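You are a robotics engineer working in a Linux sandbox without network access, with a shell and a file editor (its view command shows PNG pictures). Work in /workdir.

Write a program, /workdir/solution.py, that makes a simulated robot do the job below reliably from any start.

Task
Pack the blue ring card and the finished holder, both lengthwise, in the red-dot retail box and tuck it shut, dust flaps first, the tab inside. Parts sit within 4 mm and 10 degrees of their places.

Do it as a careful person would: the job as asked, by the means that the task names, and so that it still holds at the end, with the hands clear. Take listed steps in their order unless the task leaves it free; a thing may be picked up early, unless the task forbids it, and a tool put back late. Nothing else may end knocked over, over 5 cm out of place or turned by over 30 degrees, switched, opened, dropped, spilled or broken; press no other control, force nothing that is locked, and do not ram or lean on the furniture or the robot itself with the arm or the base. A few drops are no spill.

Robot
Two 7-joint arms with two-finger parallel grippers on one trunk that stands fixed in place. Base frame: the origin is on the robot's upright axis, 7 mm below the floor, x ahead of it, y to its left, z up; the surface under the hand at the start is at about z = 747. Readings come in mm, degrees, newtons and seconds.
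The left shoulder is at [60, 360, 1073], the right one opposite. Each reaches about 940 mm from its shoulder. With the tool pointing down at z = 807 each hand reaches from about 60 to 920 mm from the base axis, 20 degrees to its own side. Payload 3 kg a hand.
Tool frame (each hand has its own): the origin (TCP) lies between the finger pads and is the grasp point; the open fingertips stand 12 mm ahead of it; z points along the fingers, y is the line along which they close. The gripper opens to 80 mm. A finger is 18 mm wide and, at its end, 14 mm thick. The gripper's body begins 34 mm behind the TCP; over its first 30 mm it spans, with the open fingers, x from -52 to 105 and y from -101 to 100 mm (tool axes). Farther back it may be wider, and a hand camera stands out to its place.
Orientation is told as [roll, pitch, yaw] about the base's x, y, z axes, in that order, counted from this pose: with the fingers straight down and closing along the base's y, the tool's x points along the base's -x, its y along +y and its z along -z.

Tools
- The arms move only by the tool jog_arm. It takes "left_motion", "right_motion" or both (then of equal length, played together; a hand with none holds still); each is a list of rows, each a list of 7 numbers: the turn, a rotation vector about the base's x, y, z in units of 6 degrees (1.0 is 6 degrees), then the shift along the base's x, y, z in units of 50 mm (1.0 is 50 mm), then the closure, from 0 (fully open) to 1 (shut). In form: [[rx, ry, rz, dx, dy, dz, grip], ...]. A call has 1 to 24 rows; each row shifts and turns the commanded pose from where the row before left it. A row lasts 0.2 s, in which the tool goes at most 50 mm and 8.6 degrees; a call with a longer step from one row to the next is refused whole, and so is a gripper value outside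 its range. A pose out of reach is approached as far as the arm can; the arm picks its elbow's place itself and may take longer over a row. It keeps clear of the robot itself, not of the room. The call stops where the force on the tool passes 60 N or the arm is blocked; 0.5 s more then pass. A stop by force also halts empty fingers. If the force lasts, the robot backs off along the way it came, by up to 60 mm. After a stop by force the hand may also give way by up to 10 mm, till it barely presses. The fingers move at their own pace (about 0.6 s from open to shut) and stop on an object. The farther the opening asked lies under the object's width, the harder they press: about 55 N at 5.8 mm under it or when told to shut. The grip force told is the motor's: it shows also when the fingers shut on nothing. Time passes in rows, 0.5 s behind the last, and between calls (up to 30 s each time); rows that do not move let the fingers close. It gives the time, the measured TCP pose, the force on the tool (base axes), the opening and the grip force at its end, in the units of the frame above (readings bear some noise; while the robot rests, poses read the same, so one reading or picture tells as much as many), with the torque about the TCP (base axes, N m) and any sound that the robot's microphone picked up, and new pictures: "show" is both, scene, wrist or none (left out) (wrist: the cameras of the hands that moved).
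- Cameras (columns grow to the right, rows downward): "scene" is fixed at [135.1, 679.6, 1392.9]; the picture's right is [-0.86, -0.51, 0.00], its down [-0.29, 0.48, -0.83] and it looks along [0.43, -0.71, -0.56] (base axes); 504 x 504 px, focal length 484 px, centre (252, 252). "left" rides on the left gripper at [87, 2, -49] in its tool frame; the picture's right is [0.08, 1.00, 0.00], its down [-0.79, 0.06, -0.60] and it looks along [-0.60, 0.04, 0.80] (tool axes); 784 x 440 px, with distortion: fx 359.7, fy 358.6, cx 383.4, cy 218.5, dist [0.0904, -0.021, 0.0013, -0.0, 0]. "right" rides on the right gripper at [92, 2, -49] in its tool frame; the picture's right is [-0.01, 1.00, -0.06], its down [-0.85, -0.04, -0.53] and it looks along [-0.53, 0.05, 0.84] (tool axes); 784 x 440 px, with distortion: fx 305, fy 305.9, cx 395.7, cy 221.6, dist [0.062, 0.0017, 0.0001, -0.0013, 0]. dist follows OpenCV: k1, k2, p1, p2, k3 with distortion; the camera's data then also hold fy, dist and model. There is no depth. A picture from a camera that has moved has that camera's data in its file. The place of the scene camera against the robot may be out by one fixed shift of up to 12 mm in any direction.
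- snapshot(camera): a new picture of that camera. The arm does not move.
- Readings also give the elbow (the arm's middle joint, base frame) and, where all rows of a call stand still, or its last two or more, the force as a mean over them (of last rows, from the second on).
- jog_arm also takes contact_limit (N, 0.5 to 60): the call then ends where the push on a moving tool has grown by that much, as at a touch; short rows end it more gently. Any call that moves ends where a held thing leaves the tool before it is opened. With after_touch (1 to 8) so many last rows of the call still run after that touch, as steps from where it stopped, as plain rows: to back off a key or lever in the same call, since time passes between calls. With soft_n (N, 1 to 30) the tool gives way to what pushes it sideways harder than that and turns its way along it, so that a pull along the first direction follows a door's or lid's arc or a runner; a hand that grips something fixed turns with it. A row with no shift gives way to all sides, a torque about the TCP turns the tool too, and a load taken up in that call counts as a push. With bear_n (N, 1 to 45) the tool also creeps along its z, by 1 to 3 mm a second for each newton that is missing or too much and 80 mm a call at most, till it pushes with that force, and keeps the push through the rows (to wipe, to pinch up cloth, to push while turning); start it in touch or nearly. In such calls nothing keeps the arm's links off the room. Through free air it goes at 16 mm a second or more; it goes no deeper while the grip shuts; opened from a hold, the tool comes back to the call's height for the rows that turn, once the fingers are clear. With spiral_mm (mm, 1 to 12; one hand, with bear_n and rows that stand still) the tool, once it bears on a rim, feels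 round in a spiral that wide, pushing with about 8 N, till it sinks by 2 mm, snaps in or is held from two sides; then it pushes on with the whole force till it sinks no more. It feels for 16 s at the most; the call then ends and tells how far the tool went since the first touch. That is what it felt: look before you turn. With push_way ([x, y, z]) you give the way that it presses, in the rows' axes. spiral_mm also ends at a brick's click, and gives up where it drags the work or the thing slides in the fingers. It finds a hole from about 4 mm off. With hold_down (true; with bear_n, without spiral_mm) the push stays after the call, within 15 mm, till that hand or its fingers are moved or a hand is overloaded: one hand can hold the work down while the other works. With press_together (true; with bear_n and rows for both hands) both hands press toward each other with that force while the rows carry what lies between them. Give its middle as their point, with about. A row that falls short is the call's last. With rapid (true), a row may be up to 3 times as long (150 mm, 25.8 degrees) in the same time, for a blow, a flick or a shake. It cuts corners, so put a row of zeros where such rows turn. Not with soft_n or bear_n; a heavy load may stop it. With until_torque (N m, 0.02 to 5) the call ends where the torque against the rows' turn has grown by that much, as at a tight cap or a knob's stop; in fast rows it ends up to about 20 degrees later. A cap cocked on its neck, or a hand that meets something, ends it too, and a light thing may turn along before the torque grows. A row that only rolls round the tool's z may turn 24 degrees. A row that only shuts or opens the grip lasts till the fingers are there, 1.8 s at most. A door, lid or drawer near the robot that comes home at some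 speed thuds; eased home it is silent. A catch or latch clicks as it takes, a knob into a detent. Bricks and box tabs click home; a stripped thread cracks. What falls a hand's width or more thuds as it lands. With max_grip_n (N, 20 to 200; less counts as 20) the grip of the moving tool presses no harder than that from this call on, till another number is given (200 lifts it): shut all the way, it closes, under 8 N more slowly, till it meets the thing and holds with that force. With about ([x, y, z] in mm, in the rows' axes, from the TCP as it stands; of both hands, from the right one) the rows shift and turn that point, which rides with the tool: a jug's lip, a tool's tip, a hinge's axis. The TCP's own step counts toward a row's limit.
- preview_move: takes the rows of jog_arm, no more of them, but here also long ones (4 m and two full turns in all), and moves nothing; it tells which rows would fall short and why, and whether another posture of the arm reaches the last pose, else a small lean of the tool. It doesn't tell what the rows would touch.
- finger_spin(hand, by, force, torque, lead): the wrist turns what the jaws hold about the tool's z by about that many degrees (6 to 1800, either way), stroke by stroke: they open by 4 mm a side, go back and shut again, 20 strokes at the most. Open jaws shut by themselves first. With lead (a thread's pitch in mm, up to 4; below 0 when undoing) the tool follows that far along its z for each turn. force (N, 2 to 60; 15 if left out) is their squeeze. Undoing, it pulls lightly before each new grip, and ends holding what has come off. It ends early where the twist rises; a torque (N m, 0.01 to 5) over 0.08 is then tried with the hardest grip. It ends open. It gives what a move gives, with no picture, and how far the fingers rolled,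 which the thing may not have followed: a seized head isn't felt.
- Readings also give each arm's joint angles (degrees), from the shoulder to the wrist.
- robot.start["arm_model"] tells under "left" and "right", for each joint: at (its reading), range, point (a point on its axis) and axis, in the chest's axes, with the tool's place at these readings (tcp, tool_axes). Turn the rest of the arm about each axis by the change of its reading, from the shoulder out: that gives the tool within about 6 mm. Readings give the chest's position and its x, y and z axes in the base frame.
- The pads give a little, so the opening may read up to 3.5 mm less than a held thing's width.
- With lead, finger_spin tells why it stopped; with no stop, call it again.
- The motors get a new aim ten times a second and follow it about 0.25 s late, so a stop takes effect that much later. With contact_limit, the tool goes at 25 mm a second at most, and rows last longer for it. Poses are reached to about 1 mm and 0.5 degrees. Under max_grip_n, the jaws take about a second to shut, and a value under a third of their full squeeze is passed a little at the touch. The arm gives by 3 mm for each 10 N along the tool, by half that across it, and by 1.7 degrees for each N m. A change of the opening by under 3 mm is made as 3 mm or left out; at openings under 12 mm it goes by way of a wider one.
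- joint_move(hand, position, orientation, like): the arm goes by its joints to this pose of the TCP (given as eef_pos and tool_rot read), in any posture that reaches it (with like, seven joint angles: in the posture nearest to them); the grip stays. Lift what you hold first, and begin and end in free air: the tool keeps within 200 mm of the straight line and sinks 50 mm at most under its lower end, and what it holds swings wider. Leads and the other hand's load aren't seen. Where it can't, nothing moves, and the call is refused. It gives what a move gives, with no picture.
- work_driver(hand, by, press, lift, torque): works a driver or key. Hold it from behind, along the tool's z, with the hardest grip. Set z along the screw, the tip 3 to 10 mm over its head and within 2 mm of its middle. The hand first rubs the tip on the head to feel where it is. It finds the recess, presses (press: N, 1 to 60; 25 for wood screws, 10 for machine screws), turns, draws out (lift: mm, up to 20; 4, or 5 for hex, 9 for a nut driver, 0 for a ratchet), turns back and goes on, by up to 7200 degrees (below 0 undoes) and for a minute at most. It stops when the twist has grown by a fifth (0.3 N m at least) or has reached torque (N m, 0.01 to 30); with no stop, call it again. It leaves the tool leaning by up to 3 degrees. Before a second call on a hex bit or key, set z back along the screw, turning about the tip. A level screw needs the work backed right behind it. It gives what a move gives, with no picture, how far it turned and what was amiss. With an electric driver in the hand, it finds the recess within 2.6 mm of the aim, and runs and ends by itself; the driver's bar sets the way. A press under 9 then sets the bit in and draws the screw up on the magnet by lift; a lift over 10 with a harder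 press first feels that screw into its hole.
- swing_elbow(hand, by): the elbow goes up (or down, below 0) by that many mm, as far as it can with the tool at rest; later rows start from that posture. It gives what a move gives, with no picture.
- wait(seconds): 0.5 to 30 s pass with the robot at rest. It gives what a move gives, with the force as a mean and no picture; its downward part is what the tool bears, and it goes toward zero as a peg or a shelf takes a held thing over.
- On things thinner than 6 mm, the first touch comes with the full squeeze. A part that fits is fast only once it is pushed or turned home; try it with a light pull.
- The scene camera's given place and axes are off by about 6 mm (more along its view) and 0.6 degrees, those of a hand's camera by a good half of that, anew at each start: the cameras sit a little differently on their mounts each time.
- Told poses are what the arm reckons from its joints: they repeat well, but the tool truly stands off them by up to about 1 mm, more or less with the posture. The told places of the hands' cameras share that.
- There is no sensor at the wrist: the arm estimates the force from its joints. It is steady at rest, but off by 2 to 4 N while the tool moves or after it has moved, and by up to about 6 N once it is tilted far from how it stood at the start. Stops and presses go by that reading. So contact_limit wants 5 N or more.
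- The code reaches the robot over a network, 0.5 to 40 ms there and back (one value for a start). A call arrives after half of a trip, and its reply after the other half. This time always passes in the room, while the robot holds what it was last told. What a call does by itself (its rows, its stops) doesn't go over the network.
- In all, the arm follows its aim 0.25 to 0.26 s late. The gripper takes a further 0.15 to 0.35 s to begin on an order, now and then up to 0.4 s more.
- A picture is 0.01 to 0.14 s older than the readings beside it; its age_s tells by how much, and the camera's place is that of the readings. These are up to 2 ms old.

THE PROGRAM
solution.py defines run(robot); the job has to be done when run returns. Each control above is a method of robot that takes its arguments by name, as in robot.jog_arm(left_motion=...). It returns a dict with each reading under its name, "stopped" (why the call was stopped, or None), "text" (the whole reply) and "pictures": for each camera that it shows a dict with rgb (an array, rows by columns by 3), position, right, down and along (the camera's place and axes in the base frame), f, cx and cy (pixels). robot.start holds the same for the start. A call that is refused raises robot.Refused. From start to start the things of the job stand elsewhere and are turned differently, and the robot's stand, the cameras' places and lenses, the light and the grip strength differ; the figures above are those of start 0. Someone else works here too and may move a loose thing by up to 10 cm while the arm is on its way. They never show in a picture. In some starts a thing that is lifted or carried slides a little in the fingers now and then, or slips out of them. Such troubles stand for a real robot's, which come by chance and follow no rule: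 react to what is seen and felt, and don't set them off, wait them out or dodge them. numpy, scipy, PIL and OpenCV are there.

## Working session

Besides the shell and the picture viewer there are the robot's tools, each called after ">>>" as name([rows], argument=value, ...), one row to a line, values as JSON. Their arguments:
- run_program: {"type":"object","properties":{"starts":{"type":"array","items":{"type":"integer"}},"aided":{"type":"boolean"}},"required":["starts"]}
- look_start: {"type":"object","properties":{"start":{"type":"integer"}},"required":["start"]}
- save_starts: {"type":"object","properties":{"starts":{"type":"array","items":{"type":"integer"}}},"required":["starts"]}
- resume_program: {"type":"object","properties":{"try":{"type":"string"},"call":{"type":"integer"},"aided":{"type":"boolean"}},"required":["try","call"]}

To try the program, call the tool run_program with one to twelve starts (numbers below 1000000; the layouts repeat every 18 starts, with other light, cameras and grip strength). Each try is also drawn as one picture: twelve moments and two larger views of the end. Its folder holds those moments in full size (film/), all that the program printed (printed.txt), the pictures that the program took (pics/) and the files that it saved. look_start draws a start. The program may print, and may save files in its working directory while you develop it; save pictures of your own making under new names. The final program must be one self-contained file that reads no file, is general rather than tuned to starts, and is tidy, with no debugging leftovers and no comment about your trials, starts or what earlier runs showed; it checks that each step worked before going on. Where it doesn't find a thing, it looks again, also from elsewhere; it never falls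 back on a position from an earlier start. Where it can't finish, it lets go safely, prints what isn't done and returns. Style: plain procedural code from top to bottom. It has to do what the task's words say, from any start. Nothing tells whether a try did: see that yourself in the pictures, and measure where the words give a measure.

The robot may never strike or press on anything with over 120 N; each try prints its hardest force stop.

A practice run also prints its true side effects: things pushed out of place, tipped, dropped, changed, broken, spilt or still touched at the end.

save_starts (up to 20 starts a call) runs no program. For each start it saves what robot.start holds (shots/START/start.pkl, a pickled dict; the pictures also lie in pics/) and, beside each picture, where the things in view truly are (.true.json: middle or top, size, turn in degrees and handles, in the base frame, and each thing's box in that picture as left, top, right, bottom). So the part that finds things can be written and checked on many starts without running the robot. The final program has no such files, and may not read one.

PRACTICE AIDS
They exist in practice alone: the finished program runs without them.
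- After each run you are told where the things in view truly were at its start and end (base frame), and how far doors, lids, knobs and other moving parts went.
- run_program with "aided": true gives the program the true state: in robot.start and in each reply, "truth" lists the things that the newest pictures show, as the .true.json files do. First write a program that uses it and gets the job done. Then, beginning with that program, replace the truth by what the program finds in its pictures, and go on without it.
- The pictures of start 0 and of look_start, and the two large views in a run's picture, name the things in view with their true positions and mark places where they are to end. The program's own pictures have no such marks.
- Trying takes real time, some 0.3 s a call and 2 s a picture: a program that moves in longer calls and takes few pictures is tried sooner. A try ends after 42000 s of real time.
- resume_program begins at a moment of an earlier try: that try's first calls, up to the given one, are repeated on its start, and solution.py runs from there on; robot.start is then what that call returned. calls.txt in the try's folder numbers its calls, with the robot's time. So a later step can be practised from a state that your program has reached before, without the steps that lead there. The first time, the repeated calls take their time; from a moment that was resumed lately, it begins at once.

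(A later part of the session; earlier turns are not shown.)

View /tmp/m0.png

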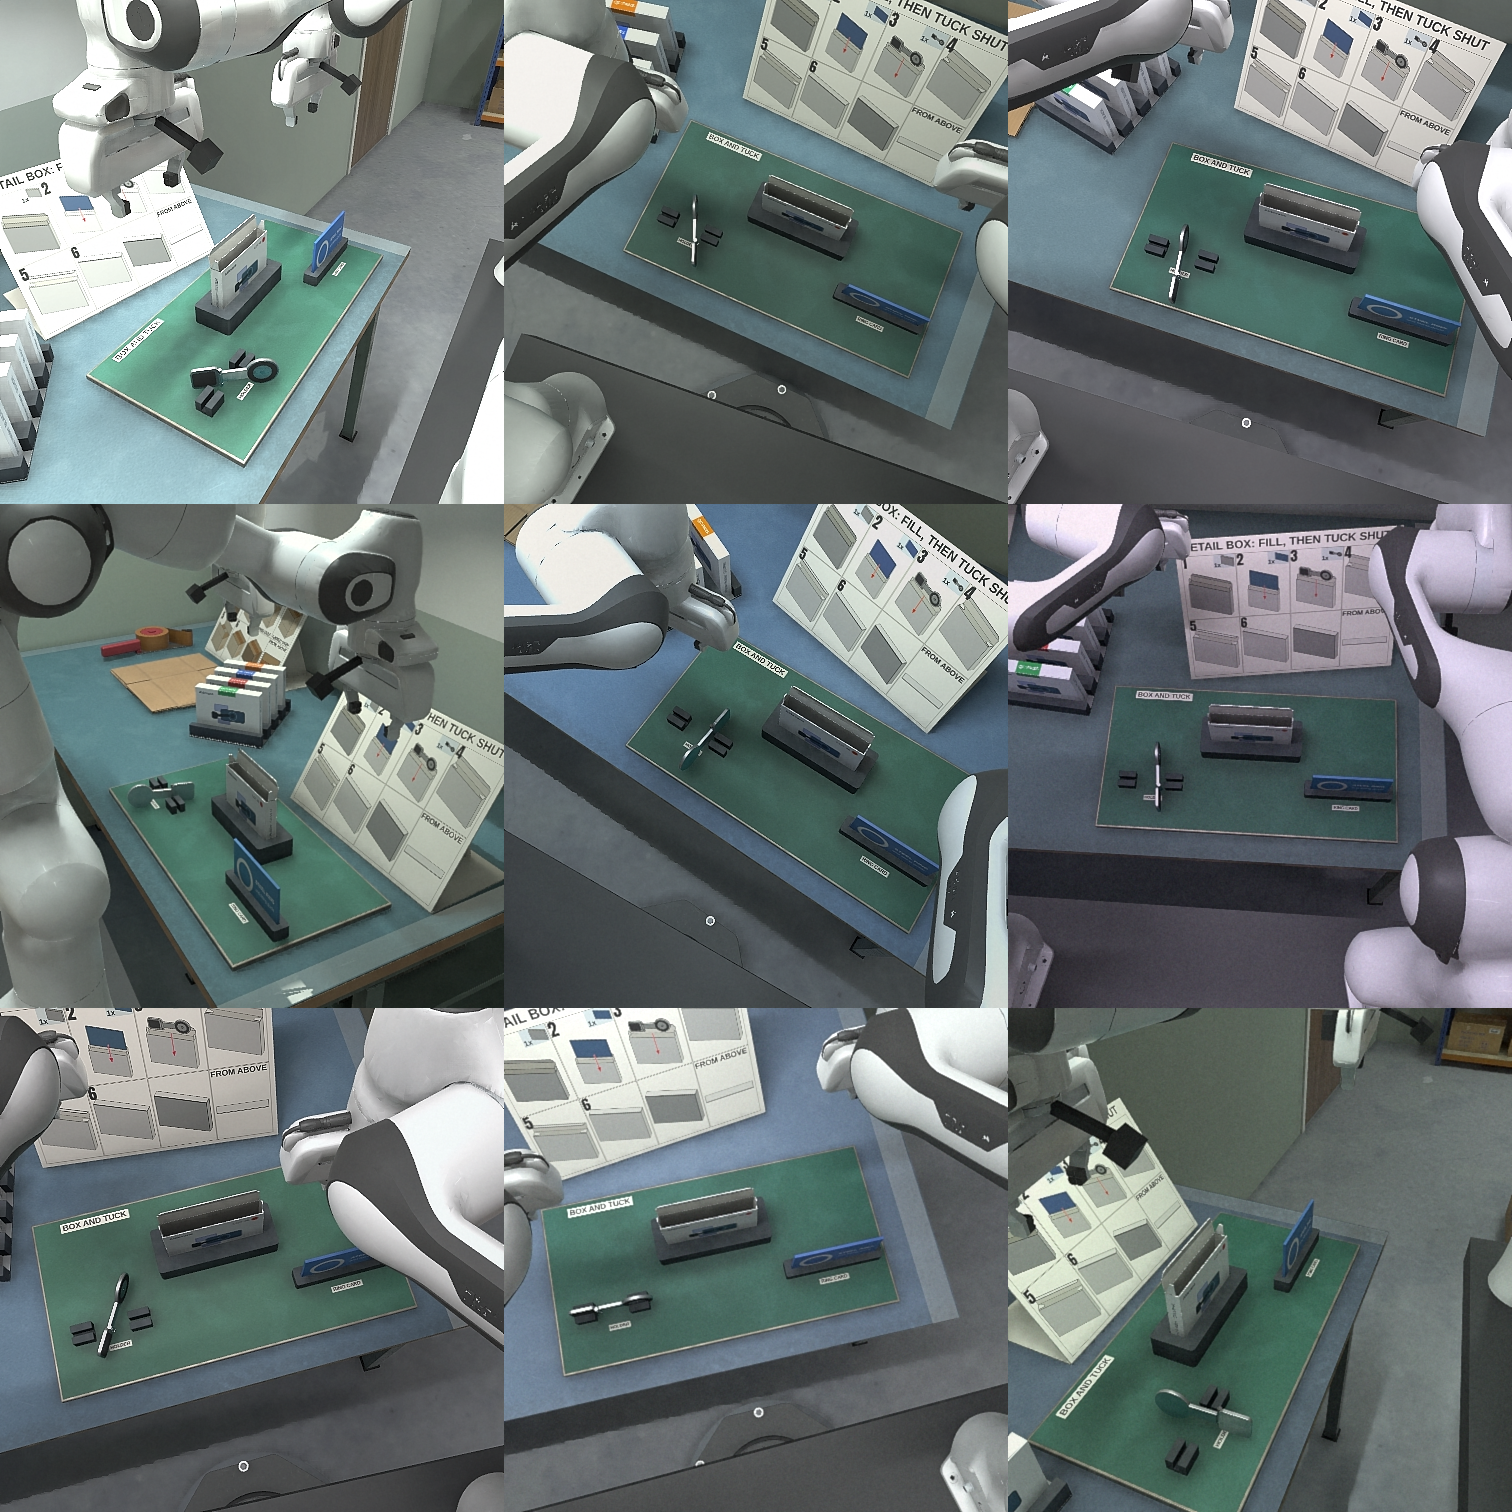

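View /tmp/m1.png

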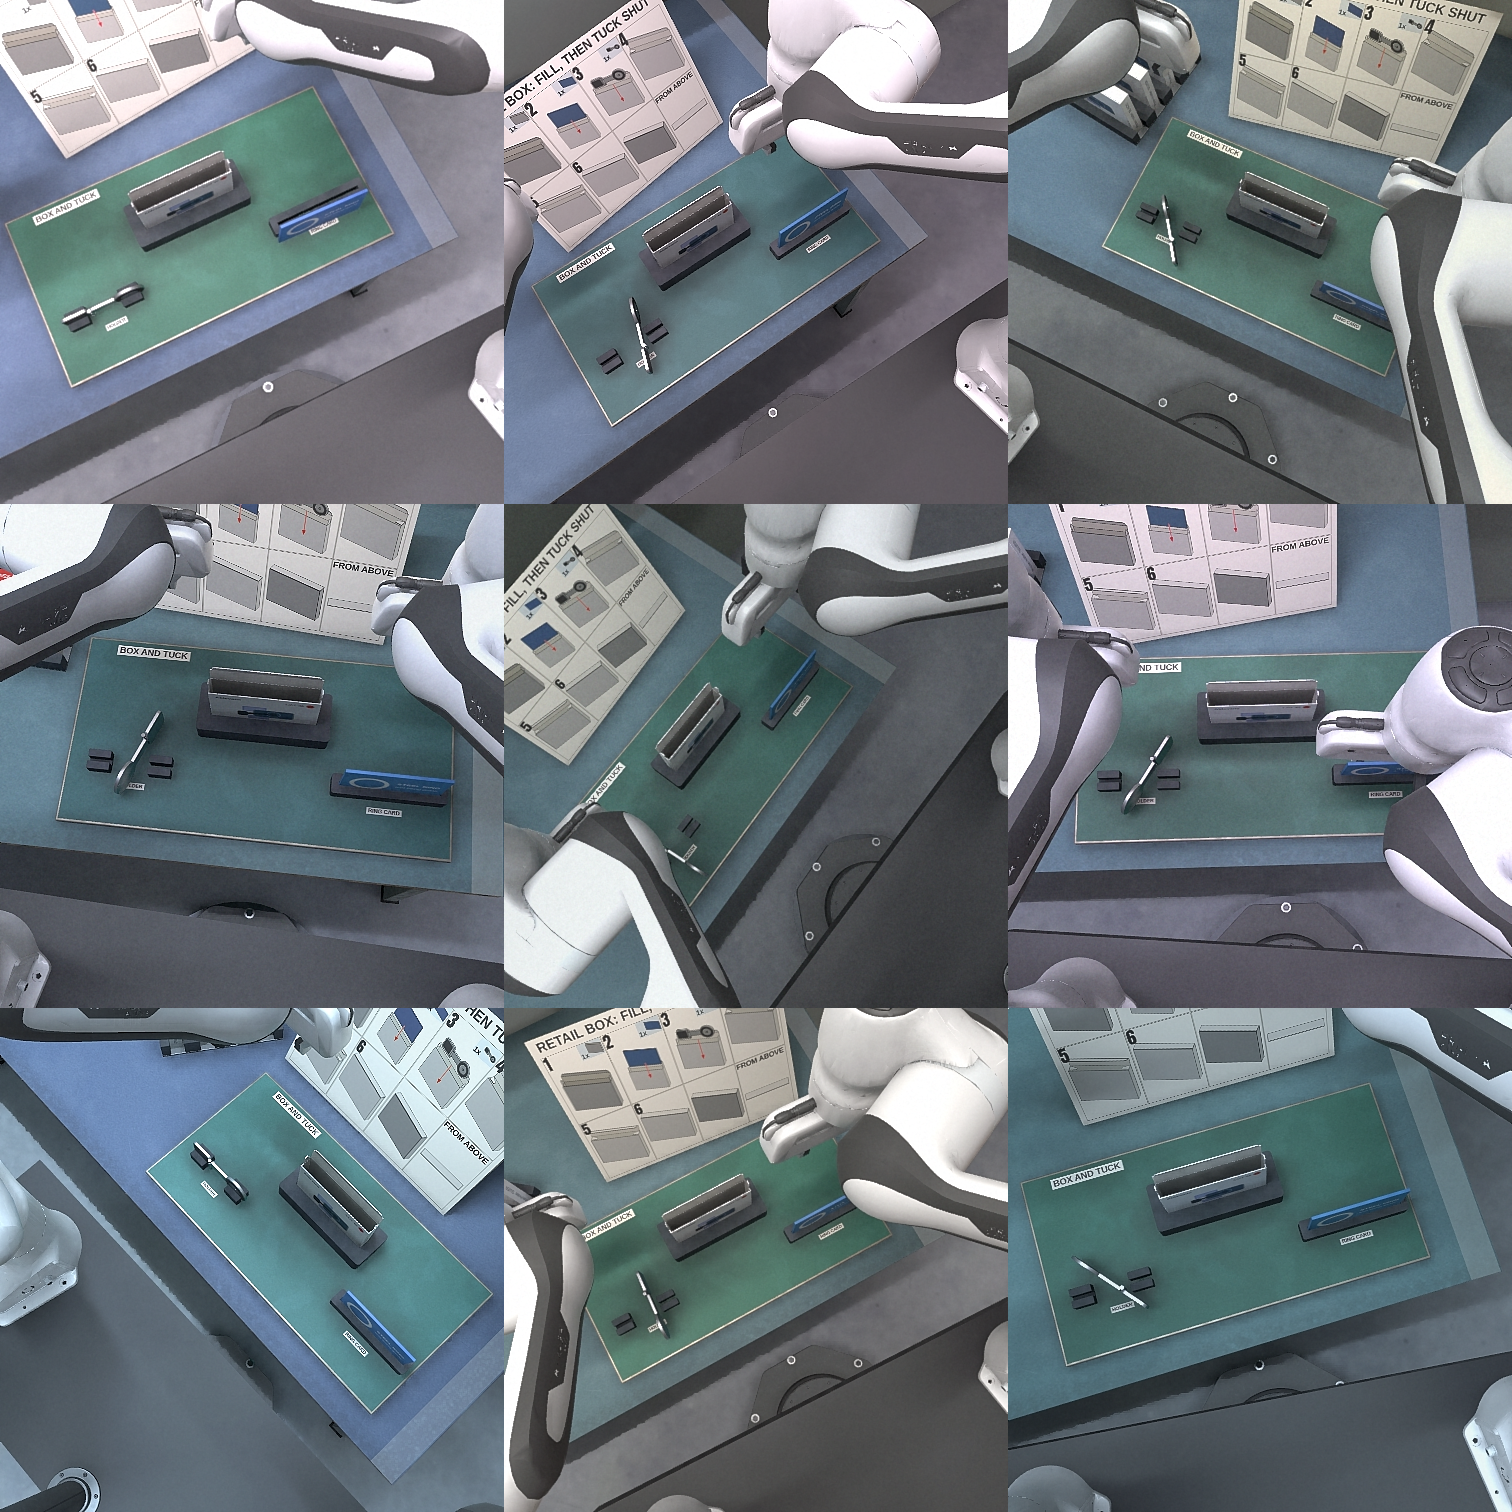

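```bash
cd /workdir; cat > /tmp/tab.py <<'E'
import json,pickle
names=['ring card','finished holder','red-dot retail box','packing pallet','red-dot retail box lid','red-dot retail box tuck tab','red-dot retail box left dust flap','red-dot retail box right dust flap']
T={}
for i in range(18):
    T[i]={}
    for c in ['scene','left','right']:
        for t in json.load(open(f'shots/{i}/pics/000_{c}.true.json'))['things']: T[i][t['name']]=t
for n in names:
    print(n)
    for i in range(18):
        t=T[i].get(n)
        if t: print(i,' '.join(f'{k}={v}' for k,v in t.items() if k not in('name','box','moves','shut_open')))
for i in range(18):
    d=pickle.load(open(f'shots/{i}/start.pkl','rb'))
    print(i,d['left_eef_pos'],d['left_tool_rot'],d['right_eef_pos'],d['right_tool_rot'],d['chest position'],d['pictures']['scene']['position'],d['pictures']['left']['f'],d['pictures']['right']['f'])
print(set(k for i in T for k in T[i]))
E
python3 /tmp/tab.py
```

```text
ring card
0 centre=[456.0, -157.0, 808.0] size=[154.0, 5.0, 98.0] yaw=90.0 tilt=0 foot_top_z=[758.0, 857.0]
1 centre=[414.0, -111.0, 794.0] size=[145.0, 5.0, 93.0] yaw=85.0 tilt=0 foot_top_z=[748.0, 841.0]
2 centre=[427.0, -253.0, 811.0] size=[156.0, 5.0, 100.0] yaw=88.0 tilt=0 foot_top_z=[761.0, 861.0]
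3 centre=[398.0, -226.0, 799.0] size=[148.0, 5.0, 95.0] yaw=93.0 tilt=0 foot_top_z=[752.0, 847.0]
4 centre=[454.0, -299.0, 809.0] size=[154.0, 5.0, 99.0] yaw=85.0 tilt=0 foot_top_z=[759.0, 858.0]
5 centre=[400.0, -262.0, 805.0] size=[147.0, 5.0, 94.0] yaw=90.0 tilt=0 foot_top_z=[758.0, 852.0]
6 centre=[489.0, -219.0, 799.0] size=[148.0, 5.0, 95.0] yaw=94.0 tilt=0 foot_top_z=[751.0, 846.0]
7 centre=[440.0, -191.0, 792.0] size=[148.0, 5.0, 95.0] yaw=89.0 tilt=0 foot_top_z=[745.0, 839.0]
8 centre=[485.0, -307.0, 793.0] size=[156.0, 5.0, 100.0] yaw=84.0 tilt=0 foot_top_z=[743.0, 843.0]
9 centre=[415.0, -178.0, 794.0] size=[147.0, 5.0, 94.0] yaw=88.0 tilt=0 foot_top_z=[747.0, 841.0]
10 centre=[444.0, -207.0, 807.0] size=[152.0, 5.0, 97.0] yaw=93.0 tilt=0 foot_top_z=[759.0, 856.0]
11 centre=[492.0, -160.0, 807.0] size=[146.0, 5.0, 93.0] yaw=91.0 tilt=0 foot_top_z=[761.0, 854.0]
12 centre=[394.0, -194.0, 792.0] size=[154.0, 5.0, 99.0] yaw=92.0 tilt=0 foot_top_z=[743.0, 842.0]
13 centre=[514.0, -159.0, 793.0] size=[147.0, 5.0, 94.0] yaw=93.0 tilt=0 foot_top_z=[746.0, 840.0]
14 centre=[446.0, -104.0, 795.0] size=[154.0, 5.0, 99.0] yaw=95.0 tilt=0 foot_top_z=[745.0, 844.0]
15 centre=[369.0, -146.0, 803.0] size=[145.0, 5.0, 93.0] yaw=89.0 tilt=0 foot_top_z=[757.0, 850.0]
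16 centre=[465.0, -146.0, 805.0] size=[148.0, 5.0, 95.0] yaw=92.0 tilt=0 foot_top_z=[758.0, 853.0]
17 centre=[411.0, -168.0, 804.0] size=[146.0, 5.0, 93.0] yaw=96.0 tilt=0 foot_top_z=[758.0, 851.0]
finished holder
0 centre=[442.0, 237.0, 784.0] size=[144.0, 55.0, 6.0] yaw=-142.0 tilt=91 foot_top_z=[752.0, 815.0]
1 centre=[443.0, 254.0, 771.0] size=[136.0, 52.0, 5.0] yaw=19.0 tilt=91 foot_top_z=[742.0, 801.0]
2 centre=[419.0, 149.0, 786.0] size=[146.0, 56.0, 6.0] yaw=7.0 tilt=91 foot_top_z=[754.0, 818.0]
3 centre=[365.0, 147.0, 776.0] size=[138.0, 53.0, 5.0] yaw=170.0 tilt=91 foot_top_z=[746.0, 806.0]
4 centre=[478.0, 83.0, 784.0] size=[144.0, 55.0, 6.0] yaw=171.0 tilt=91 foot_top_z=[753.0, 816.0]
5 centre=[404.0, 107.0, 782.0] size=[138.0, 53.0, 5.0] yaw=6.0 tilt=91 foot_top_z=[752.0, 812.0]
6 centre=[481.0, 159.0, 775.0] size=[138.0, 53.0, 5.0] yaw=-25.0 tilt=91 foot_top_z=[745.0, 806.0]
7 centre=[450.0, 192.0, 771.0] size=[138.0, 53.0, 5.0] yaw=-91.0 tilt=90 foot_top_z=[745.0, 798.0]
8 centre=[525.0, 84.0, 768.0] size=[146.0, 56.0, 6.0] yaw=-1.0 tilt=91 foot_top_z=[737.0, 800.0]
9 centre=[438.0, 194.0, 773.0] size=[137.0, 53.0, 5.0] yaw=-90.0 tilt=90 foot_top_z=[747.0, 800.0]
10 centre=[432.0, 168.0, 784.0] size=[142.0, 55.0, 6.0] yaw=-15.0 tilt=91 foot_top_z=[752.0, 815.0]
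11 centre=[475.0, 210.0, 785.0] size=[136.0, 52.0, 5.0] yaw=36.0 tilt=91 foot_top_z=[755.0, 814.0]
12 centre=[395.0, 196.0, 768.0] size=[144.0, 55.0, 6.0] yaw=162.0 tilt=91 foot_top_z=[736.0, 800.0]
13 centre=[472.0, 236.0, 770.0] size=[138.0, 53.0, 5.0] yaw=-173.0 tilt=91 foot_top_z=[739.0, 800.0]
14 centre=[418.0, 282.0, 770.0] size=[144.0, 55.0, 6.0] yaw=154.0 tilt=91 foot_top_z=[739.0, 802.0]
15 centre=[377.0, 232.0, 783.0] size=[136.0, 52.0, 5.0] yaw=-91.0 tilt=90 foot_top_z=[757.0, 809.0]
16 centre=[453.0, 222.0, 782.0] size=[139.0, 53.0, 6.0] yaw=180.0 tilt=91 foot_top_z=[751.0, 812.0]
17 centre=[378.0, 210.0, 781.0] size=[136.0, 52.0, 5.0] yaw=46.0 tilt=91 foot_top_z=[752.0, 811.0]
red-dot retail box
0 centre=[553.0, 45.0, 820.0] size=[162.0, 25.0, 123.0] yaw=-90.0 tilt=0 foot_top_z=[758.0, 881.0]
1 centre=[524.0, 70.0, 806.0] size=[154.0, 23.0, 116.0] yaw=-95.0 tilt=0 foot_top_z=[748.0, 864.0]
2 centre=[534.0, -52.0, 823.0] size=[165.0, 25.0, 125.0] yaw=-92.0 tilt=0 foot_top_z=[761.0, 886.0]
3 centre=[484.0, -28.0, 811.0] size=[156.0, 24.0, 118.0] yaw=-87.0 tilt=0 foot_top_z=[752.0, 870.0]
4 centre=[572.0, -107.0, 821.0] size=[163.0, 25.0, 124.0] yaw=-95.0 tilt=0 foot_top_z=[759.0, 883.0]
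5 centre=[493.0, -68.0, 817.0] size=[156.0, 24.0, 118.0] yaw=-90.0 tilt=0 foot_top_z=[758.0, 876.0]
6 centre=[572.0, -20.0, 811.0] size=[156.0, 24.0, 118.0] yaw=-86.0 tilt=0 foot_top_z=[751.0, 870.0]
7 centre=[540.0, 0.0, 804.0] size=[156.0, 24.0, 118.0] yaw=-91.0 tilt=0 foot_top_z=[745.0, 863.0]
8 centre=[604.0, -114.0, 805.0] size=[164.0, 25.0, 125.0] yaw=-96.0 tilt=0 foot_top_z=[743.0, 868.0]
9 centre=[533.0, 6.0, 806.0] size=[155.0, 24.0, 118.0] yaw=-90.0 tilt=0 foot_top_z=[747.0, 865.0]
10 centre=[532.0, -3.0, 820.0] size=[161.0, 24.0, 122.0] yaw=-87.0 tilt=0 foot_top_z=[759.0, 881.0]
11 centre=[583.0, 32.0, 819.0] size=[154.0, 23.0, 117.0] yaw=-89.0 tilt=0 foot_top_z=[761.0, 877.0]
12 centre=[485.0, 12.0, 805.0] size=[163.0, 25.0, 124.0] yaw=-88.0 tilt=0 foot_top_z=[743.0, 866.0]
13 centre=[599.0, 39.0, 805.0] size=[156.0, 24.0, 118.0] yaw=-87.0 tilt=0 foot_top_z=[746.0, 864.0]
14 centre=[527.0, 106.0, 807.0] size=[163.0, 25.0, 123.0] yaw=-85.0 tilt=0 foot_top_z=[745.0, 869.0]
15 centre=[466.0, 43.0, 815.0] size=[154.0, 23.0, 116.0] yaw=-91.0 tilt=0 foot_top_z=[757.0, 873.0]
16 centre=[552.0, 52.0, 817.0] size=[157.0, 24.0, 119.0] yaw=-88.0 tilt=0 foot_top_z=[758.0, 876.0]
17 centre=[483.0, 32.0, 816.0] size=[154.0, 23.0, 117.0] yaw=-84.0 tilt=0 foot_top_z=[758.0, 874.0]
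packing pallet
0 centre=[514.0, 45.0, 772.0] size=[610.0, 315.0, 51.0] yaw=-90.0 tilt=0 foot_top_z=[747.0, 798.0]
1 centre=[487.0, 74.0, 761.0] size=[577.0, 298.0, 48.0] yaw=-95.0 tilt=0 foot_top_z=[736.0, 785.0]
2 centre=[494.0, -51.0, 775.0] size=[619.0, 319.0, 52.0] yaw=-92.0 tilt=0 foot_top_z=[749.0, 801.0]
3 centre=[447.0, -30.0, 765.0] size=[588.0, 303.0, 49.0] yaw=-87.0 tilt=0 foot_top_z=[740.0, 790.0]
4 centre=[532.0, -103.0, 773.0] size=[613.0, 317.0, 51.0] yaw=-95.0 tilt=0 foot_top_z=[747.0, 799.0]
6 centre=[534.0, -22.0, 765.0] size=[588.0, 303.0, 49.0] yaw=-86.0 tilt=0 foot_top_z=[740.0, 789.0]
7 centre=[502.0, 1.0, 758.0] size=[586.0, 303.0, 49.0] yaw=-91.0 tilt=0 foot_top_z=[734.0, 783.0]
9 centre=[496.0, 6.0, 760.0] size=[584.0, 301.0, 49.0] yaw=-90.0 tilt=0 foot_top_z=[736.0, 785.0]
10 centre=[493.0, -5.0, 772.0] size=[604.0, 312.0, 51.0] yaw=-87.0 tilt=0 foot_top_z=[747.0, 798.0]
11 centre=[546.0, 32.0, 774.0] size=[579.0, 299.0, 49.0] yaw=-89.0 tilt=0 foot_top_z=[749.0, 798.0]
12 centre=[446.0, 11.0, 757.0] size=[613.0, 317.0, 51.0] yaw=-88.0 tilt=0 foot_top_z=[731.0, 782.0]
13 centre=[561.0, 37.0, 759.0] size=[585.0, 302.0, 49.0] yaw=-87.0 tilt=0 foot_top_z=[734.0, 783.0]
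14 centre=[487.0, 102.0, 759.0] size=[612.0, 316.0, 51.0] yaw=-85.0 tilt=0 foot_top_z=[733.0, 785.0]
15 centre=[429.0, 44.0, 770.0] size=[578.0, 298.0, 48.0] yaw=-91.0 tilt=0 foot_top_z=[746.0, 794.0]
16 centre=[514.0, 50.0, 771.0] size=[589.0, 304.0, 49.0] yaw=-88.0 tilt=0 foot_top_z=[746.0, 796.0]
17 centre=[446.0, 28.0, 771.0] size=[579.0, 299.0, 49.0] yaw=-84.0 tilt=0 foot_top_z=[746.0, 795.0]
red-dot retail box lid
0 centre=[567.0, 45.0, 893.0] handles=[[568.0, 45.0, 900.0]] axis=[-0.01, 1.0, 0.0] pivot=[565.0, 45.0, 882.0] now=100.0
1 centre=[537.0, 69.0, 875.0] handles=[[538.0, 69.0, 882.0]] axis=[0.09, 1.0, 0.0] pivot=[535.0, 69.0, 865.0] now=100.0
2 centre=[547.0, -52.0, 897.0] handles=[[549.0, -52.0, 905.0]] axis=[0.03, 1.0, 0.0] pivot=[545.0, -52.0, 886.0] now=100.0
3 centre=[497.0, -27.0, 881.0] handles=[[499.0, -27.0, 888.0]] axis=[-0.04, 1.0, 0.0] pivot=[496.0, -28.0, 871.0] now=100.0
4 centre=[585.0, -108.0, 894.0] handles=[[586.0, -108.0, 902.0]] axis=[0.09, 1.0, 0.0] pivot=[583.0, -108.0, 884.0] now=100.0
5 centre=[506.0, -68.0, 887.0] handles=[[507.0, -68.0, 894.0]] axis=[-0.01, 1.0, 0.0] pivot=[504.0, -68.0, 877.0] now=100.0
6 centre=[585.0, -19.0, 881.0] handles=[[586.0, -19.0, 888.0]] axis=[-0.06, 1.0, 0.0] pivot=[583.0, -19.0, 871.0] now=100.0
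7 centre=[553.0, 0.0, 874.0] handles=[[554.0, 0.0, 881.0]] axis=[0.03, 1.0, 0.0] pivot=[551.0, 0.0, 864.0] now=100.0
8 centre=[618.0, -115.0, 879.0] handles=[[619.0, -115.0, 887.0]] axis=[0.1, 1.0, 0.0] pivot=[616.0, -115.0, 868.0] now=100.0
9 centre=[546.0, 6.0, 875.0] handles=[[547.0, 6.0, 883.0]] axis=[0.0, 1.0, 0.0] pivot=[544.0, 6.0, 865.0] now=100.0
10 centre=[545.0, -3.0, 892.0] handles=[[547.0, -2.0, 899.0]] axis=[-0.05, 1.0, 0.0] pivot=[543.0, -3.0, 881.0] now=100.0
11 centre=[596.0, 32.0, 888.0] handles=[[597.0, 32.0, 895.0]] axis=[-0.01, 1.0, 0.0] pivot=[594.0, 32.0, 878.0] now=100.0
12 centre=[499.0, 13.0, 878.0] handles=[[500.0, 13.0, 885.0]] axis=[-0.04, 1.0, 0.0] pivot=[497.0, 13.0, 867.0] now=100.0
13 centre=[611.0, 39.0, 874.0] handles=[[613.0, 39.0, 882.0]] axis=[-0.05, 1.0, 0.0] pivot=[610.0, 39.0, 864.0] now=100.0
14 centre=[540.0, 107.0, 880.0] handles=[[541.0, 107.0, 887.0]] axis=[-0.09, 1.0, 0.0] pivot=[538.0, 107.0, 869.0] now=100.0
15 centre=[479.0, 43.0, 884.0] handles=[[480.0, 43.0, 891.0]] axis=[0.02, 1.0, 0.0] pivot=[477.0, 43.0, 874.0] now=100.0
16 centre=[565.0, 53.0, 887.0] handles=[[566.0, 53.0, 895.0]] axis=[-0.04, 1.0, 0.0] pivot=[563.0, 53.0, 877.0] now=100.0
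17 centre=[496.0, 33.0, 885.0] handles=[[497.0, 33.0, 892.0]] axis=[-0.11, 0.99, 0.0] pivot=[494.0, 33.0, 875.0] now=100.0
red-dot retail box tuck tab
0 centre=[567.0, 45.0, 910.0] handles=[[567.0, 45.0, 913.0]] axis=[0.01, -1.0, 0.0] pivot=[568.0, 45.0, 904.0] now=20.0
1 centre=[538.0, 69.0, 891.0] handles=[[537.0, 69.0, 894.0]] axis=[-0.09, -1.0, 0.0] pivot=[539.0, 69.0, 885.0] now=20.0
2 centre=[548.0, -52.0, 915.0] handles=[[548.0, -52.0, 918.0]] axis=[-0.03, -1.0, 0.0] pivot=[549.0, -52.0, 908.0] now=20.0
3 centre=[498.0, -27.0, 898.0] handles=[[498.0, -27.0, 901.0]] axis=[0.04, -1.0, 0.0] pivot=[499.0, -27.0, 892.0] now=20.0
4 centre=[586.0, -108.0, 912.0] handles=[[585.0, -108.0, 915.0]] axis=[-0.09, -1.0, 0.0] pivot=[587.0, -108.0, 905.0] now=20.0
5 centre=[507.0, -68.0, 903.0] handles=[[506.0, -68.0, 906.0]] axis=[0.01, -1.0, 0.0] pivot=[508.0, -68.0, 897.0] now=20.0
6 centre=[586.0, -19.0, 897.0] handles=[[585.0, -19.0, 900.0]] axis=[0.06, -1.0, 0.0] pivot=[587.0, -19.0, 891.0] now=20.0
7 centre=[553.0, 0.0, 891.0] handles=[[553.0, 0.0, 893.0]] axis=[-0.03, -1.0, 0.0] pivot=[554.0, 0.0, 884.0] now=20.0
8 centre=[619.0, -115.0, 897.0] handles=[[618.0, -115.0, 900.0]] axis=[-0.1, -1.0, 0.0] pivot=[620.0, -115.0, 890.0] now=20.0
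9 centre=[547.0, 6.0, 892.0] handles=[[546.0, 6.0, 895.0]] axis=[0.0, -1.0, 0.0] pivot=[548.0, 6.0, 886.0] now=20.0
10 centre=[546.0, -2.0, 909.0] handles=[[546.0, -3.0, 912.0]] axis=[0.05, -1.0, 0.0] pivot=[547.0, -2.0, 902.0] now=20.0
11 centre=[597.0, 32.0, 904.0] handles=[[596.0, 32.0, 907.0]] axis=[0.01, -1.0, 0.0] pivot=[598.0, 32.0, 898.0] now=20.0
12 centre=[499.0, 13.0, 895.0] handles=[[499.0, 13.0, 898.0]] axis=[0.04, -1.0, 0.0] pivot=[501.0, 13.0, 889.0] now=20.0
13 centre=[612.0, 39.0, 891.0] handles=[[612.0, 39.0, 894.0]] axis=[0.05, -1.0, 0.0] pivot=[613.0, 40.0, 885.0] now=20.0
14 centre=[541.0, 107.0, 897.0] handles=[[540.0, 107.0, 900.0]] axis=[0.09, -1.0, 0.0] pivot=[542.0, 107.0, 891.0] now=20.0
15 centre=[480.0, 43.0, 900.0] handles=[[479.0, 43.0, 903.0]] axis=[-0.02, -1.0, 0.0] pivot=[481.0, 43.0, 894.0] now=20.0
16 centre=[566.0, 53.0, 904.0] handles=[[565.0, 53.0, 907.0]] axis=[0.04, -1.0, 0.0] pivot=[567.0, 53.0, 898.0] now=20.0
17 centre=[497.0, 33.0, 901.0] handles=[[496.0, 33.0, 904.0]] axis=[0.11, -0.99, 0.0] pivot=[498.0, 33.0, 895.0] now=20.0
red-dot retail box left dust flap
0 centre=[553.0, 126.0, 890.0] handles=[[551.0, 127.0, 897.0]] axis=[-1.0, -0.01, 0.0] pivot=[553.0, 126.0, 881.0] now=92.0
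1 centre=[532.0, 146.0, 872.0] handles=[[530.0, 148.0, 878.0]] axis=[-1.0, 0.09, 0.0] pivot=[532.0, 146.0, 863.0] now=92.0
2 centre=[537.0, 30.0, 894.0] handles=[[535.0, 31.0, 901.0]] axis=[-1.0, 0.03, 0.0] pivot=[536.0, 30.0, 885.0] now=92.0
3 centre=[481.0, 50.0, 878.0] handles=[[480.0, 51.0, 885.0]] axis=[-1.0, -0.04, 0.0] pivot=[481.0, 49.0, 870.0] now=92.0
4 centre=[580.0, -26.0, 891.0] handles=[[578.0, -25.0, 898.0]] axis=[-1.0, 0.09, 0.0] pivot=[579.0, -26.0, 882.0] now=92.0
6 centre=[568.0, 58.0, 878.0] handles=[[566.0, 59.0, 885.0]] axis=[-1.0, -0.06, 0.0] pivot=[567.0, 58.0, 869.0] now=92.0
7 centre=[542.0, 78.0, 871.0] handles=[[540.0, 79.0, 878.0]] axis=[-1.0, 0.03, 0.0] pivot=[542.0, 78.0, 863.0] now=92.0
8 centre=[613.0, -33.0, 876.0] handles=[[611.0, -31.0, 883.0]] axis=[-1.0, 0.1, 0.0] pivot=[612.0, -33.0, 867.0] now=92.0
9 centre=[533.0, 83.0, 873.0] handles=[[532.0, 84.0, 879.0]] axis=[-1.0, 0.0, 0.0] pivot=[533.0, 83.0, 864.0] now=92.0
10 centre=[529.0, 77.0, 889.0] handles=[[527.0, 78.0, 896.0]] axis=[-1.0, -0.05, 0.0] pivot=[528.0, 76.0, 880.0] now=92.0
11 centre=[583.0, 108.0, 885.0] handles=[[581.0, 110.0, 892.0]] axis=[-1.0, -0.01, 0.0] pivot=[583.0, 108.0, 877.0] now=92.0
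12 centre=[483.0, 93.0, 875.0] handles=[[481.0, 94.0, 882.0]] axis=[-1.0, -0.04, 0.0] pivot=[482.0, 93.0, 866.0] now=92.0
13 centre=[595.0, 116.0, 872.0] handles=[[593.0, 117.0, 878.0]] axis=[-1.0, -0.05, 0.0] pivot=[595.0, 116.0, 863.0] now=92.0
14 centre=[520.0, 186.0, 877.0] handles=[[518.0, 187.0, 884.0]] axis=[-1.0, -0.09, 0.0] pivot=[520.0, 186.0, 868.0] now=92.0
15 centre=[468.0, 120.0, 881.0] handles=[[467.0, 121.0, 888.0]] axis=[-1.0, 0.02, 0.0] pivot=[468.0, 119.0, 873.0] now=92.0
16 centre=[549.0, 130.0, 884.0] handles=[[547.0, 131.0, 891.0]] axis=[-1.0, -0.04, 0.0] pivot=[549.0, 130.0, 876.0] now=92.0
red-dot retail box right dust flap
0 centre=[554.0, -35.0, 890.0] handles=[[552.0, -37.0, 897.0]] axis=[1.0, 0.01, 0.0] pivot=[554.0, -35.0, 881.0] now=92.0
1 centre=[518.0, -5.0, 872.0] handles=[[516.0, -6.0, 878.0]] axis=[1.0, -0.09, 0.0] pivot=[517.0, -5.0, 863.0] now=92.0
2 centre=[531.0, -134.0, 894.0] handles=[[529.0, -135.0, 901.0]] axis=[1.0, -0.03, 0.0] pivot=[531.0, -134.0, 885.0] now=92.0
3 centre=[488.0, -106.0, 878.0] handles=[[486.0, -107.0, 885.0]] axis=[1.0, 0.04, 0.0] pivot=[488.0, -105.0, 870.0] now=92.0
4 centre=[564.0, -187.0, 891.0] handles=[[562.0, -188.0, 898.0]] axis=[1.0, -0.09, 0.0] pivot=[564.0, -187.0, 882.0] now=92.0
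6 centre=[577.0, -97.0, 878.0] handles=[[576.0, -98.0, 885.0]] axis=[1.0, 0.06, 0.0] pivot=[577.0, -97.0, 869.0] now=92.0
7 centre=[538.0, -77.0, 871.0] handles=[[536.0, -78.0, 878.0]] axis=[1.0, -0.03, 0.0] pivot=[538.0, -77.0, 863.0] now=92.0
8 centre=[597.0, -195.0, 876.0] handles=[[594.0, -196.0, 883.0]] axis=[1.0, -0.1, 0.0] pivot=[596.0, -195.0, 867.0] now=92.0
10 centre=[536.0, -83.0, 889.0] handles=[[534.0, -84.0, 896.0]] axis=[1.0, 0.05, 0.0] pivot=[536.0, -83.0, 880.0] now=92.0
11 centre=[585.0, -44.0, 885.0] handles=[[583.0, -46.0, 892.0]] axis=[1.0, 0.01, 0.0] pivot=[584.0, -44.0, 877.0] now=92.0
12 centre=[489.0, -69.0, 875.0] handles=[[487.0, -70.0, 882.0]] axis=[1.0, 0.04, 0.0] pivot=[488.0, -69.0, 866.0] now=92.0
13 centre=[603.0, -38.0, 872.0] handles=[[601.0, -40.0, 878.0]] axis=[1.0, 0.05, 0.0] pivot=[603.0, -38.0, 863.0] now=92.0
14 centre=[534.0, 25.0, 877.0] handles=[[532.0, 24.0, 884.0]] axis=[1.0, 0.09, 0.0] pivot=[534.0, 25.0, 868.0] now=92.0
15 centre=[465.0, -33.0, 881.0] handles=[[463.0, -34.0, 888.0]] axis=[1.0, -0.02, 0.0] pivot=[465.0, -33.0, 873.0] now=92.0
16 centre=[556.0, -26.0, 884.0] handles=[[554.0, -27.0, 891.0]] axis=[1.0, 0.04, 0.0] pivot=[555.0, -26.0, 876.0] now=92.0
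0 [532.4, 288.5, 1112.2] [0.1, 0.1, 0.0] [543.4, -172.5, 1081.1] [0.0, 0.1, 0.0] [-0.0, -0.1, 1073.0] [ 135.1  679.6 1392.9] 359.7 305.0
1 [480.4, 333.5, 1104.3] [-0.1, -0.1, 0.0] [495.7, -154.4, 1136.6] [0.0, -0.1, 0.0] [-0.1, -0.2, 1072.9] [ 229.4   49.7 1720.4] 359.6 360.3
2 [612.2, 190.7, 1118.0] [0.0, 0.0, 0.0] [520.9, -274.2, 1060.7] [0.0, 0.0, 0.0] [0.1, -0.1, 1073.0] [ 156.2  -77.8 1741.8] 372.3 314.2
3 [548.2, 138.9, 1117.5] [0.0, 0.0, 0.0] [553.5, -290.0, 1099.1] [0.0, 0.0, 0.0] [-0.0, -0.1, 1072.9] [    2.  -1028.8  1537. ] 362.3 333.6
4 [517.0, 133.3, 1071.5] [-0.1, 0.0, 0.2] [465.6, -402.1, 1060.2] [0.0, 0.1, 0.0] [-0.0, -0.1, 1073.0] [ 191.6 -161.1 1759.9] 327.5 308.2
5 [651.9, 131.0, 1123.7] [0.0, 0.0, 0.0] [592.9, -347.8, 1140.8] [0.0, 0.0, 0.0] [0.0, 0.0, 1072.8] [ 5.0000e-01 -1.2060e+02  2.0491e+03] 349.5 341.0
6 [648.2, 190.0, 1104.6] [0.0, 0.0, 0.0] [483.4, -192.1, 1137.8] [0.0, 0.0, 0.1] [0.1, -0.2, 1073.1] [ 209.7    2.3 1738.2] 363.9 306.1
7 [495.2, 240.5, 1123.7] [0.0, 0.0, 0.0] [583.7, -266.8, 1063.7] [0.0, 0.1, 0.0] [-0.1, -0.1, 1073.1] [ 240.6   15.6 1722.4] 363.3 376.3
8 [638.0, 124.1, 1129.1] [0.0, 0.0, 0.0] [420.0, -353.6, 1110.4] [0.0, 0.0, 0.0] [0.2, -0.2, 1072.9] [ 314.4  491.  1403.8] 378.0 359.5
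9 [625.2, 297.8, 1063.3] [0.0, 0.0, 0.0] [617.7, -194.1, 1044.0] [0.1, 0.0, -0.1] [-0.1, 0.0, 1073.1] [ 203.3   41.4 1762.4] 315.7 359.1
10 [555.2, 275.1, 1069.5] [0.0, 0.0, 0.0] [488.1, -181.2, 1077.9] [0.0, 0.0, 0.0] [0.1, 0.0, 1072.9] [ 171.2   84.7 1716.3] 334.1 323.2
11 [591.0, 259.7, 1149.9] [0.0, 0.1, -0.1] [551.3, -193.2, 1129.7] [0.0, 0.0, -0.1] [0.1, -0.1, 1073.0] [ 296.3  -60.3 1739.7] 360.9 370.4
12 [526.5, 180.7, 1070.4] [0.0, 0.0, -0.1] [501.1, -201.9, 1040.6] [0.0, -0.1, 0.0] [0.1, 0.0, 1072.9] [ 134.1  -22.2 1726.4] 368.0 309.9
13 [531.4, 338.0, 1034.6] [0.0, 0.0, 0.1] [545.4, -132.6, 1097.1] [0.0, 0.0, 0.0] [0.2, -0.1, 1072.9] [ 328.6  194.6 1740. ] 342.3 323.2
14 [455.9, 330.6, 1109.2] [0.0, 0.0, -0.1] [406.6, -57.5, 1054.8] [0.0, 0.0, -0.1] [-0.1, -0.0, 1073.0] [ 243.3  104.9 1736.4] 379.6 355.7
15 [480.7, 214.9, 1128.4] [0.0, 0.0, 0.0] [641.0, -226.2, 1059.2] [0.0, 0.0, 0.0] [-0.1, -0.1, 1073.1] [ 158.4  -86.1 1739.9] 386.6 329.5
16 [549.9, 306.4, 1053.9] [0.0, 0.1, 0.0] [498.1, -127.5, 1113.6] [0.0, 0.0, 0.1] [-0.0, 0.1, 1073.1] [ 290.6   77.4 1736.5] 343.1 368.2
17 [601.9, 279.1, 1134.7] [0.0, -0.1, 0.0] [596.5, -201.0, 1079.6] [0.0, -0.1, 0.0] [0.1, -0.1, 1072.9] [ 216.2   21.8 1757. ] 332.2 323.2
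{'red-dot retail box tuck tab', 'red-dot retail box left dust flap', 'red-dot retail box right dust flap', 'retail box leaflet', 'orange-sealed box', 'ring card', 'red-sealed box', 'ribbed foam stand', 'finished holder', 'red-dot retail box', 'blue-sealed box', 'green-sealed box', 'red-dot retail box lid', 'packing pallet'}
```

```bash
cd /workdir; mkdir -p dev; cat > dev/base.py <<'E'
import numpy as np, cv2, pickle
from scipy.spatial.transform import Rotation as Rot
R0 = np.diag([-1.0, 1.0, -1.0])
S = {}
def rpy(r,p,y): return Rot.from_euler('xyz',[r,p,y],degrees=True).as_matrix() @ R0
def pose(h):
    r=S['r']; return np.array(r[h+'_eef_pos'],float), rpy(*r[h+'_tool_rot'])
def init(robot):
    S['robot']=robot; S['r']=robot.start
    S['grip']={h:float(np.clip(1-robot.start[h+'_finger_gap']/80,0,1)) if robot.start[h+'_grip_force']<1 else 1.0 for h in('left','right')}
def rows_to(h,wps,step=40,ang=8,grip=None):
    p,R=pose(h); rows=[]
    g=S['grip'][h] if grip is None else grip
    S['grip'][h]=g
    for q,Q in wps:
        q=np.array(q,float); Q=R if Q is None else Q
        rv=Rot.from_matrix(Q@R.T).as_rotvec(degrees=True); d=q-p
        n=int(max(1,np.ceil(np.linalg.norm(d)/step),np.ceil(np.linalg.norm(rv)/ang)))
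        rows+=[[*(rv/6/n),*(d/50/n),g]]*n
        p,R=q,Q
    return [[float(x) for x in r] for r in rows]
def go(h,*wps,step=40,ang=8,grip=None,show=None,**kw):
    rows=rows_to(h,wps,step,ang,grip)
    for i in range(0,len(rows),24):
        a=dict(kw); a[h+'_motion']=rows[i:i+24]
        if show and i+24>=len(rows): a['show']=show
        S['r']=S['robot'].jog_arm(**a)
        if S['r']['stopped']: print('STOPPED',S['r']['stopped']); break
    return S['r']
def rep(h,tag=''):
    r=S['r']; print(tag,'t',r['t'],r[h+'_eef_pos'],r[h+'_tool_rot'],'F',r[h+'_contact_force'],'T',r[h+'_wrist_torque'],'gap',r[h+'_finger_gap'],r[h+'_grip_force'], [l for l in r['text'].split('\n') if 'sound' in l or 'click' in l or 'thud' in l])
def truth(r=None):
    r=r or S['r']; t=r.get('truth')
    if isinstance(t,dict): t=t.get('things',t)
    return {x['name']:x for x in t} if t else {}
E
cat > dev/e1.py <<'E'
def run(robot):
    init(robot)
    print(type(robot.start['truth']), str(robot.start['truth'])[:600])
    T=truth()
    b=np.array(T['red-dot retail box']['centre']); h=np.array(T['finished holder']['centre']); c=np.array(T['ring card']['centre'])
    r=go('right',((c[0]-20,c[1]-30,c[2]+110),rpy(0,0,0)),show='wrist'); rep('right'); print(r['text']); print(r.keys())
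    r=go('right',((c[0]-20,c[1]-130,c[2]+250),rpy(0,0,0))); rep('right')
    r=go('left',((b[0]+60,b[1]+50,b[2]+200),rpy(0,-20,0)),show='both'); rep('left')
    r=go('left',((b[0]-20,b[1],b[2]+130),rpy(0,0,0)),show='wrist'); rep('left')
    r=go('left',((b[0]+50,b[1],b[2]+130),rpy(0,25,0)),show='wrist'); rep('left')
    r=go('left',((b[0],b[1]+70,b[2]+130),rpy(0,0,-90)),show='both'); rep('left')
    y=T['finished holder']['yaw']+90
    u=np.array([np.cos(np.radians(y)),np.sin(np.radians(y)),0])
    r=go('left',(h+[0,0,170],rpy(0,0,y)),(h+[0,0,55]-u*10,None),show='both'); rep('left')
    r=go('left',(h+[0,0,70]+u*30,rpy(0,25,y)),show='wrist'); rep('left')
    r=go('left',(h+[0,0,170],rpy(0,0,y)),(h+[0,0,170],rpy(0,0,y+90)),(h+[0,0,110],None),show='both'); rep('left')
    r=go('left',(h+[0,0,170],None),(h+[0,0,170],rpy(0,0,y+180)),(h+[0,0,100]+u*40,None),show='both'); rep('left')
    print(r['text'])
E
cat dev/base.py dev/e1.py > solution.py
```

```text
(no output)
```

>>> run_program(starts=[0], aided=true)

```text
start 0: the program ran to its end; ended at 22 s after 10 calls; force stops 0; side effects: none; picture: runs/002_start0/film.png
truly, at the start (base frame, mm): ring card middle [456.0, -157.0, 808.0], turned 90.0 degrees; finished holder middle [442.0, 237.0, 784.0], turned -142.0 degrees; red-dot retail box right dust flap middle [554.0, -35.0, 890.0], turned to 92.0 degrees (shut 0.0, open 90.0); red-dot retail box left dust flap middle [553.0, 126.0, 890.0], turned to 92.0 degrees (shut 0.0, open 90.0); red-dot retail box tuck tab middle [567.0, 45.0, 910.0], turned to 20.0 degrees (shut 90.0, open 22.0); red-dot retail box lid middle [567.0, 45.0, 893.0], turned to 100.0 degrees (shut 0.0, open 110.0); red-dot retail box middle [553.0, 45.0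, 820.0], turned -90.0 degrees; packing pallet middle [514.0, 45.0, 772.0], turned -90.0 degrees; blue-sealed box middle [771.0, 473.0, 814.0], turned -139.0 degrees; red-sealed box middle [731.0, 515.0, 814.0], turned -139.0 degrees; orange-sealed box middle [807.0, 428.0, 814.0], turned -139.0 degrees; green-sealed box middle [694.0, 560.0, 814.0], turned -139.0 degrees
truly, at the end (base frame, mm): ring card middle [456.0, -157.0, 808.0], turned 90.0 degrees; finished holder middle [442.0, 237.0, 784.0], turned -142.0 degrees; red-dot retail box lid middle [567.0, 45.0, 893.0], turned to 100.0 degrees (shut 0.0, open 110.0); red-dot retail box tuck tab middle [567.0, 45.0, 910.0], turned to 20.0 degrees (shut 90.0, open 22.0); red-dot retail box middle [553.0, 45.0, 820.0], turned -90.0 degrees; packing pallet middle [514.0, 45.0, 772.0], turned -90.0 degrees; red-dot retail box right dust flap middle [554.0, -35.0, 890.0], turned to 92.0 degrees (shut 0.0, open 90.0); retail box leaflet middle [845.0, 101.0, 879.0], turned -103.0 degrees; blue-sealed box middle [771.0, 473.0, 814.0], turned -139.0 degrees; red-sealed box middle [731.0, 515.0, 814.0], turned -139.0 degrees; orange-sealed box middle [807.0, 428.0, 814.0], turned -139.0 degrees; ribbed foam stand middle [752.0, 495.0, 764.0], turned -139.0 degrees; green-sealed box middle [694.0, 560.0, 814.0], turned -139.0 degrees
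truly, parts that move: red-dot retail box right dust flap turns from 0 (shut) to 90 (open) degrees: 92 at the start, 92 to 92 on the way, 92 at the end; red-dot retail box left dust flap turns from 0 (shut) to 90 (open) degrees: 92 at the start, 92 to 92 on the way, 92 at the end; red-dot retail box tuck tab turns from 90 (shut) to 22 (open) degrees: 20 at the start, 20 to 20 on the way, 20 at the end; red-dot retail box lid turns from 0 (shut) to 110 (open) degrees: 100 at the start, 100 to 100 on the way, 100 at the end
, -0.06, 0.12]
right_finger_gap: 79.9
right_grip_force: 0.0
right_joint angles: [17.3, -7.2, 7.6, 153.0, 1.7, 34.1, 23.5]
right_elbow: [96.0, -336.9, 1397.1]
right joints allow a turn about the tool's z of: [100.0, -230.0]
chest position: [-0.1, -0.1, 1073.0]
chest axes: [[1.0, 0.0, 0.0], [0.0, 1.0, 0.0], [0.0, 0.0, 1.0]]
dict_keys(['stopped', 'text', 't', 'left_eef_pos', 'left_tool_rot', 'left_contact_force', 'left_wrist_torque', 'left_finger_gap', 'left_grip_force', 'left_joint angles', 'left_elbow', 'right_eef_pos', 'right_tool_rot', 'right_contact_force', 'right_wrist_torque', 'right_finger_gap', 'right_grip_force', 'right_joint angles', 'right_elbow', "right joints allow a turn about the tool's z of", 'chest position', 'chest axes', 'truth', 'pictures'])
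 t 3.1 [435.4, -287.2, 1058.0] [0.1, 0.0, 0.0] F [1.3, -1.0, -0.5] T [0.23, 0.56, -0.21] gap 79.9 0.1 []
 t 4.8 [612.2, 94.9, 1020.9] [0.1, -19.9, 0.3] F [-0.4, 0.7, 0.3] T [-0.04, -0.08, -0.16] gap 79.9 0.0 []
 t 6.1 [532.9, 45.5, 949.1] [-0.1, -0.1, -0.1] F [-0.2, -0.7, 0.8] T [0.04, -0.08, 0.03] gap 79.9 0.2 []
 t 7.5 [603.2, 44.8, 950.6] [0.0, 24.9, -0.2] F [0.9, -1.6, -0.5] T [0.13, -0.02, -0.19] gap 79.9 0.1 []
 t 10.4 [552.9, 115.9, 949.0] [-0.1, 0.1, -89.8] F [1.3, -0.3, 0.2] T [0.08, 0.22, -0.06] gap 79.9 0.1 []
 t 12.7 [435.1, 243.9, 839.5] [-0.1, 0.1, -52.2] F [-0.3, 0.1, 0.6] T [0.07, -0.02, -0.1] gap 79.9 0.0 []
 t 14.2 [461.4, 214.1, 854.4] [0.3, 25.0, -51.8] F [-1.7, 0.1, -1.1] T [-0.01, -0.21, -0.07] gap 79.9 0.0 []
 t 18.4 [441.6, 236.4, 893.3] [0.0, -0.2, 38.1] F [-0.6, -1.0, -0.4] T [0.1, -0.07, -0.04] gap 79.9 0.0 []
 t 22.3 [466.6, 205.9, 884.6] [-0.1, 0.2, 127.9] F [-0.3, -0.9, 0.6] T [0.06, -0.01, -0.04] gap 79.9 0.2 []
t: 22.3
left_eef_pos: [466.6, 205.9, 884.6]
left_tool_rot: [-0.1, 0.2, 127.9]
left_contact_force: [-0.3, -0.9, 0.6]
left_wrist_torque: [0.06, -0.01, -0.04]
left_finger_gap: 79.9
left_grip_force: 0.2
left_joint angles: [-69.4, -29.3, 95.5, 146.6, 48.0, 40.9, 114.9]
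left_elbow: [80.1, 180.0, 1344.9]
right_eef_pos: [435.8, -286.6, 1058.2]
right_tool_rot: [0.0, 0.0, 0.0]
right_contact_force: [1.5, -0.8, -0.5]
right_wrist_torque: [0.34, 0.24, -0.11]
right_finger_gap: 79.9
right_grip_force: 0.1
right_joint angles: [11.6, -28.3, -0.6, 149.0, -0.3, 59.4, 11.3]
right_elbow: [-15.0, -376.0, 1390.2]
left joints allow a turn about the tool's z of: [350.0, -10.0]
chest position: [-0.1, 0.1, 1073.0]
chest axes: [[1.0, 0.0, 0.0002], [0.0, 1.0, -0.0002], [-0.0002, 0.0002, 1.0]]
```

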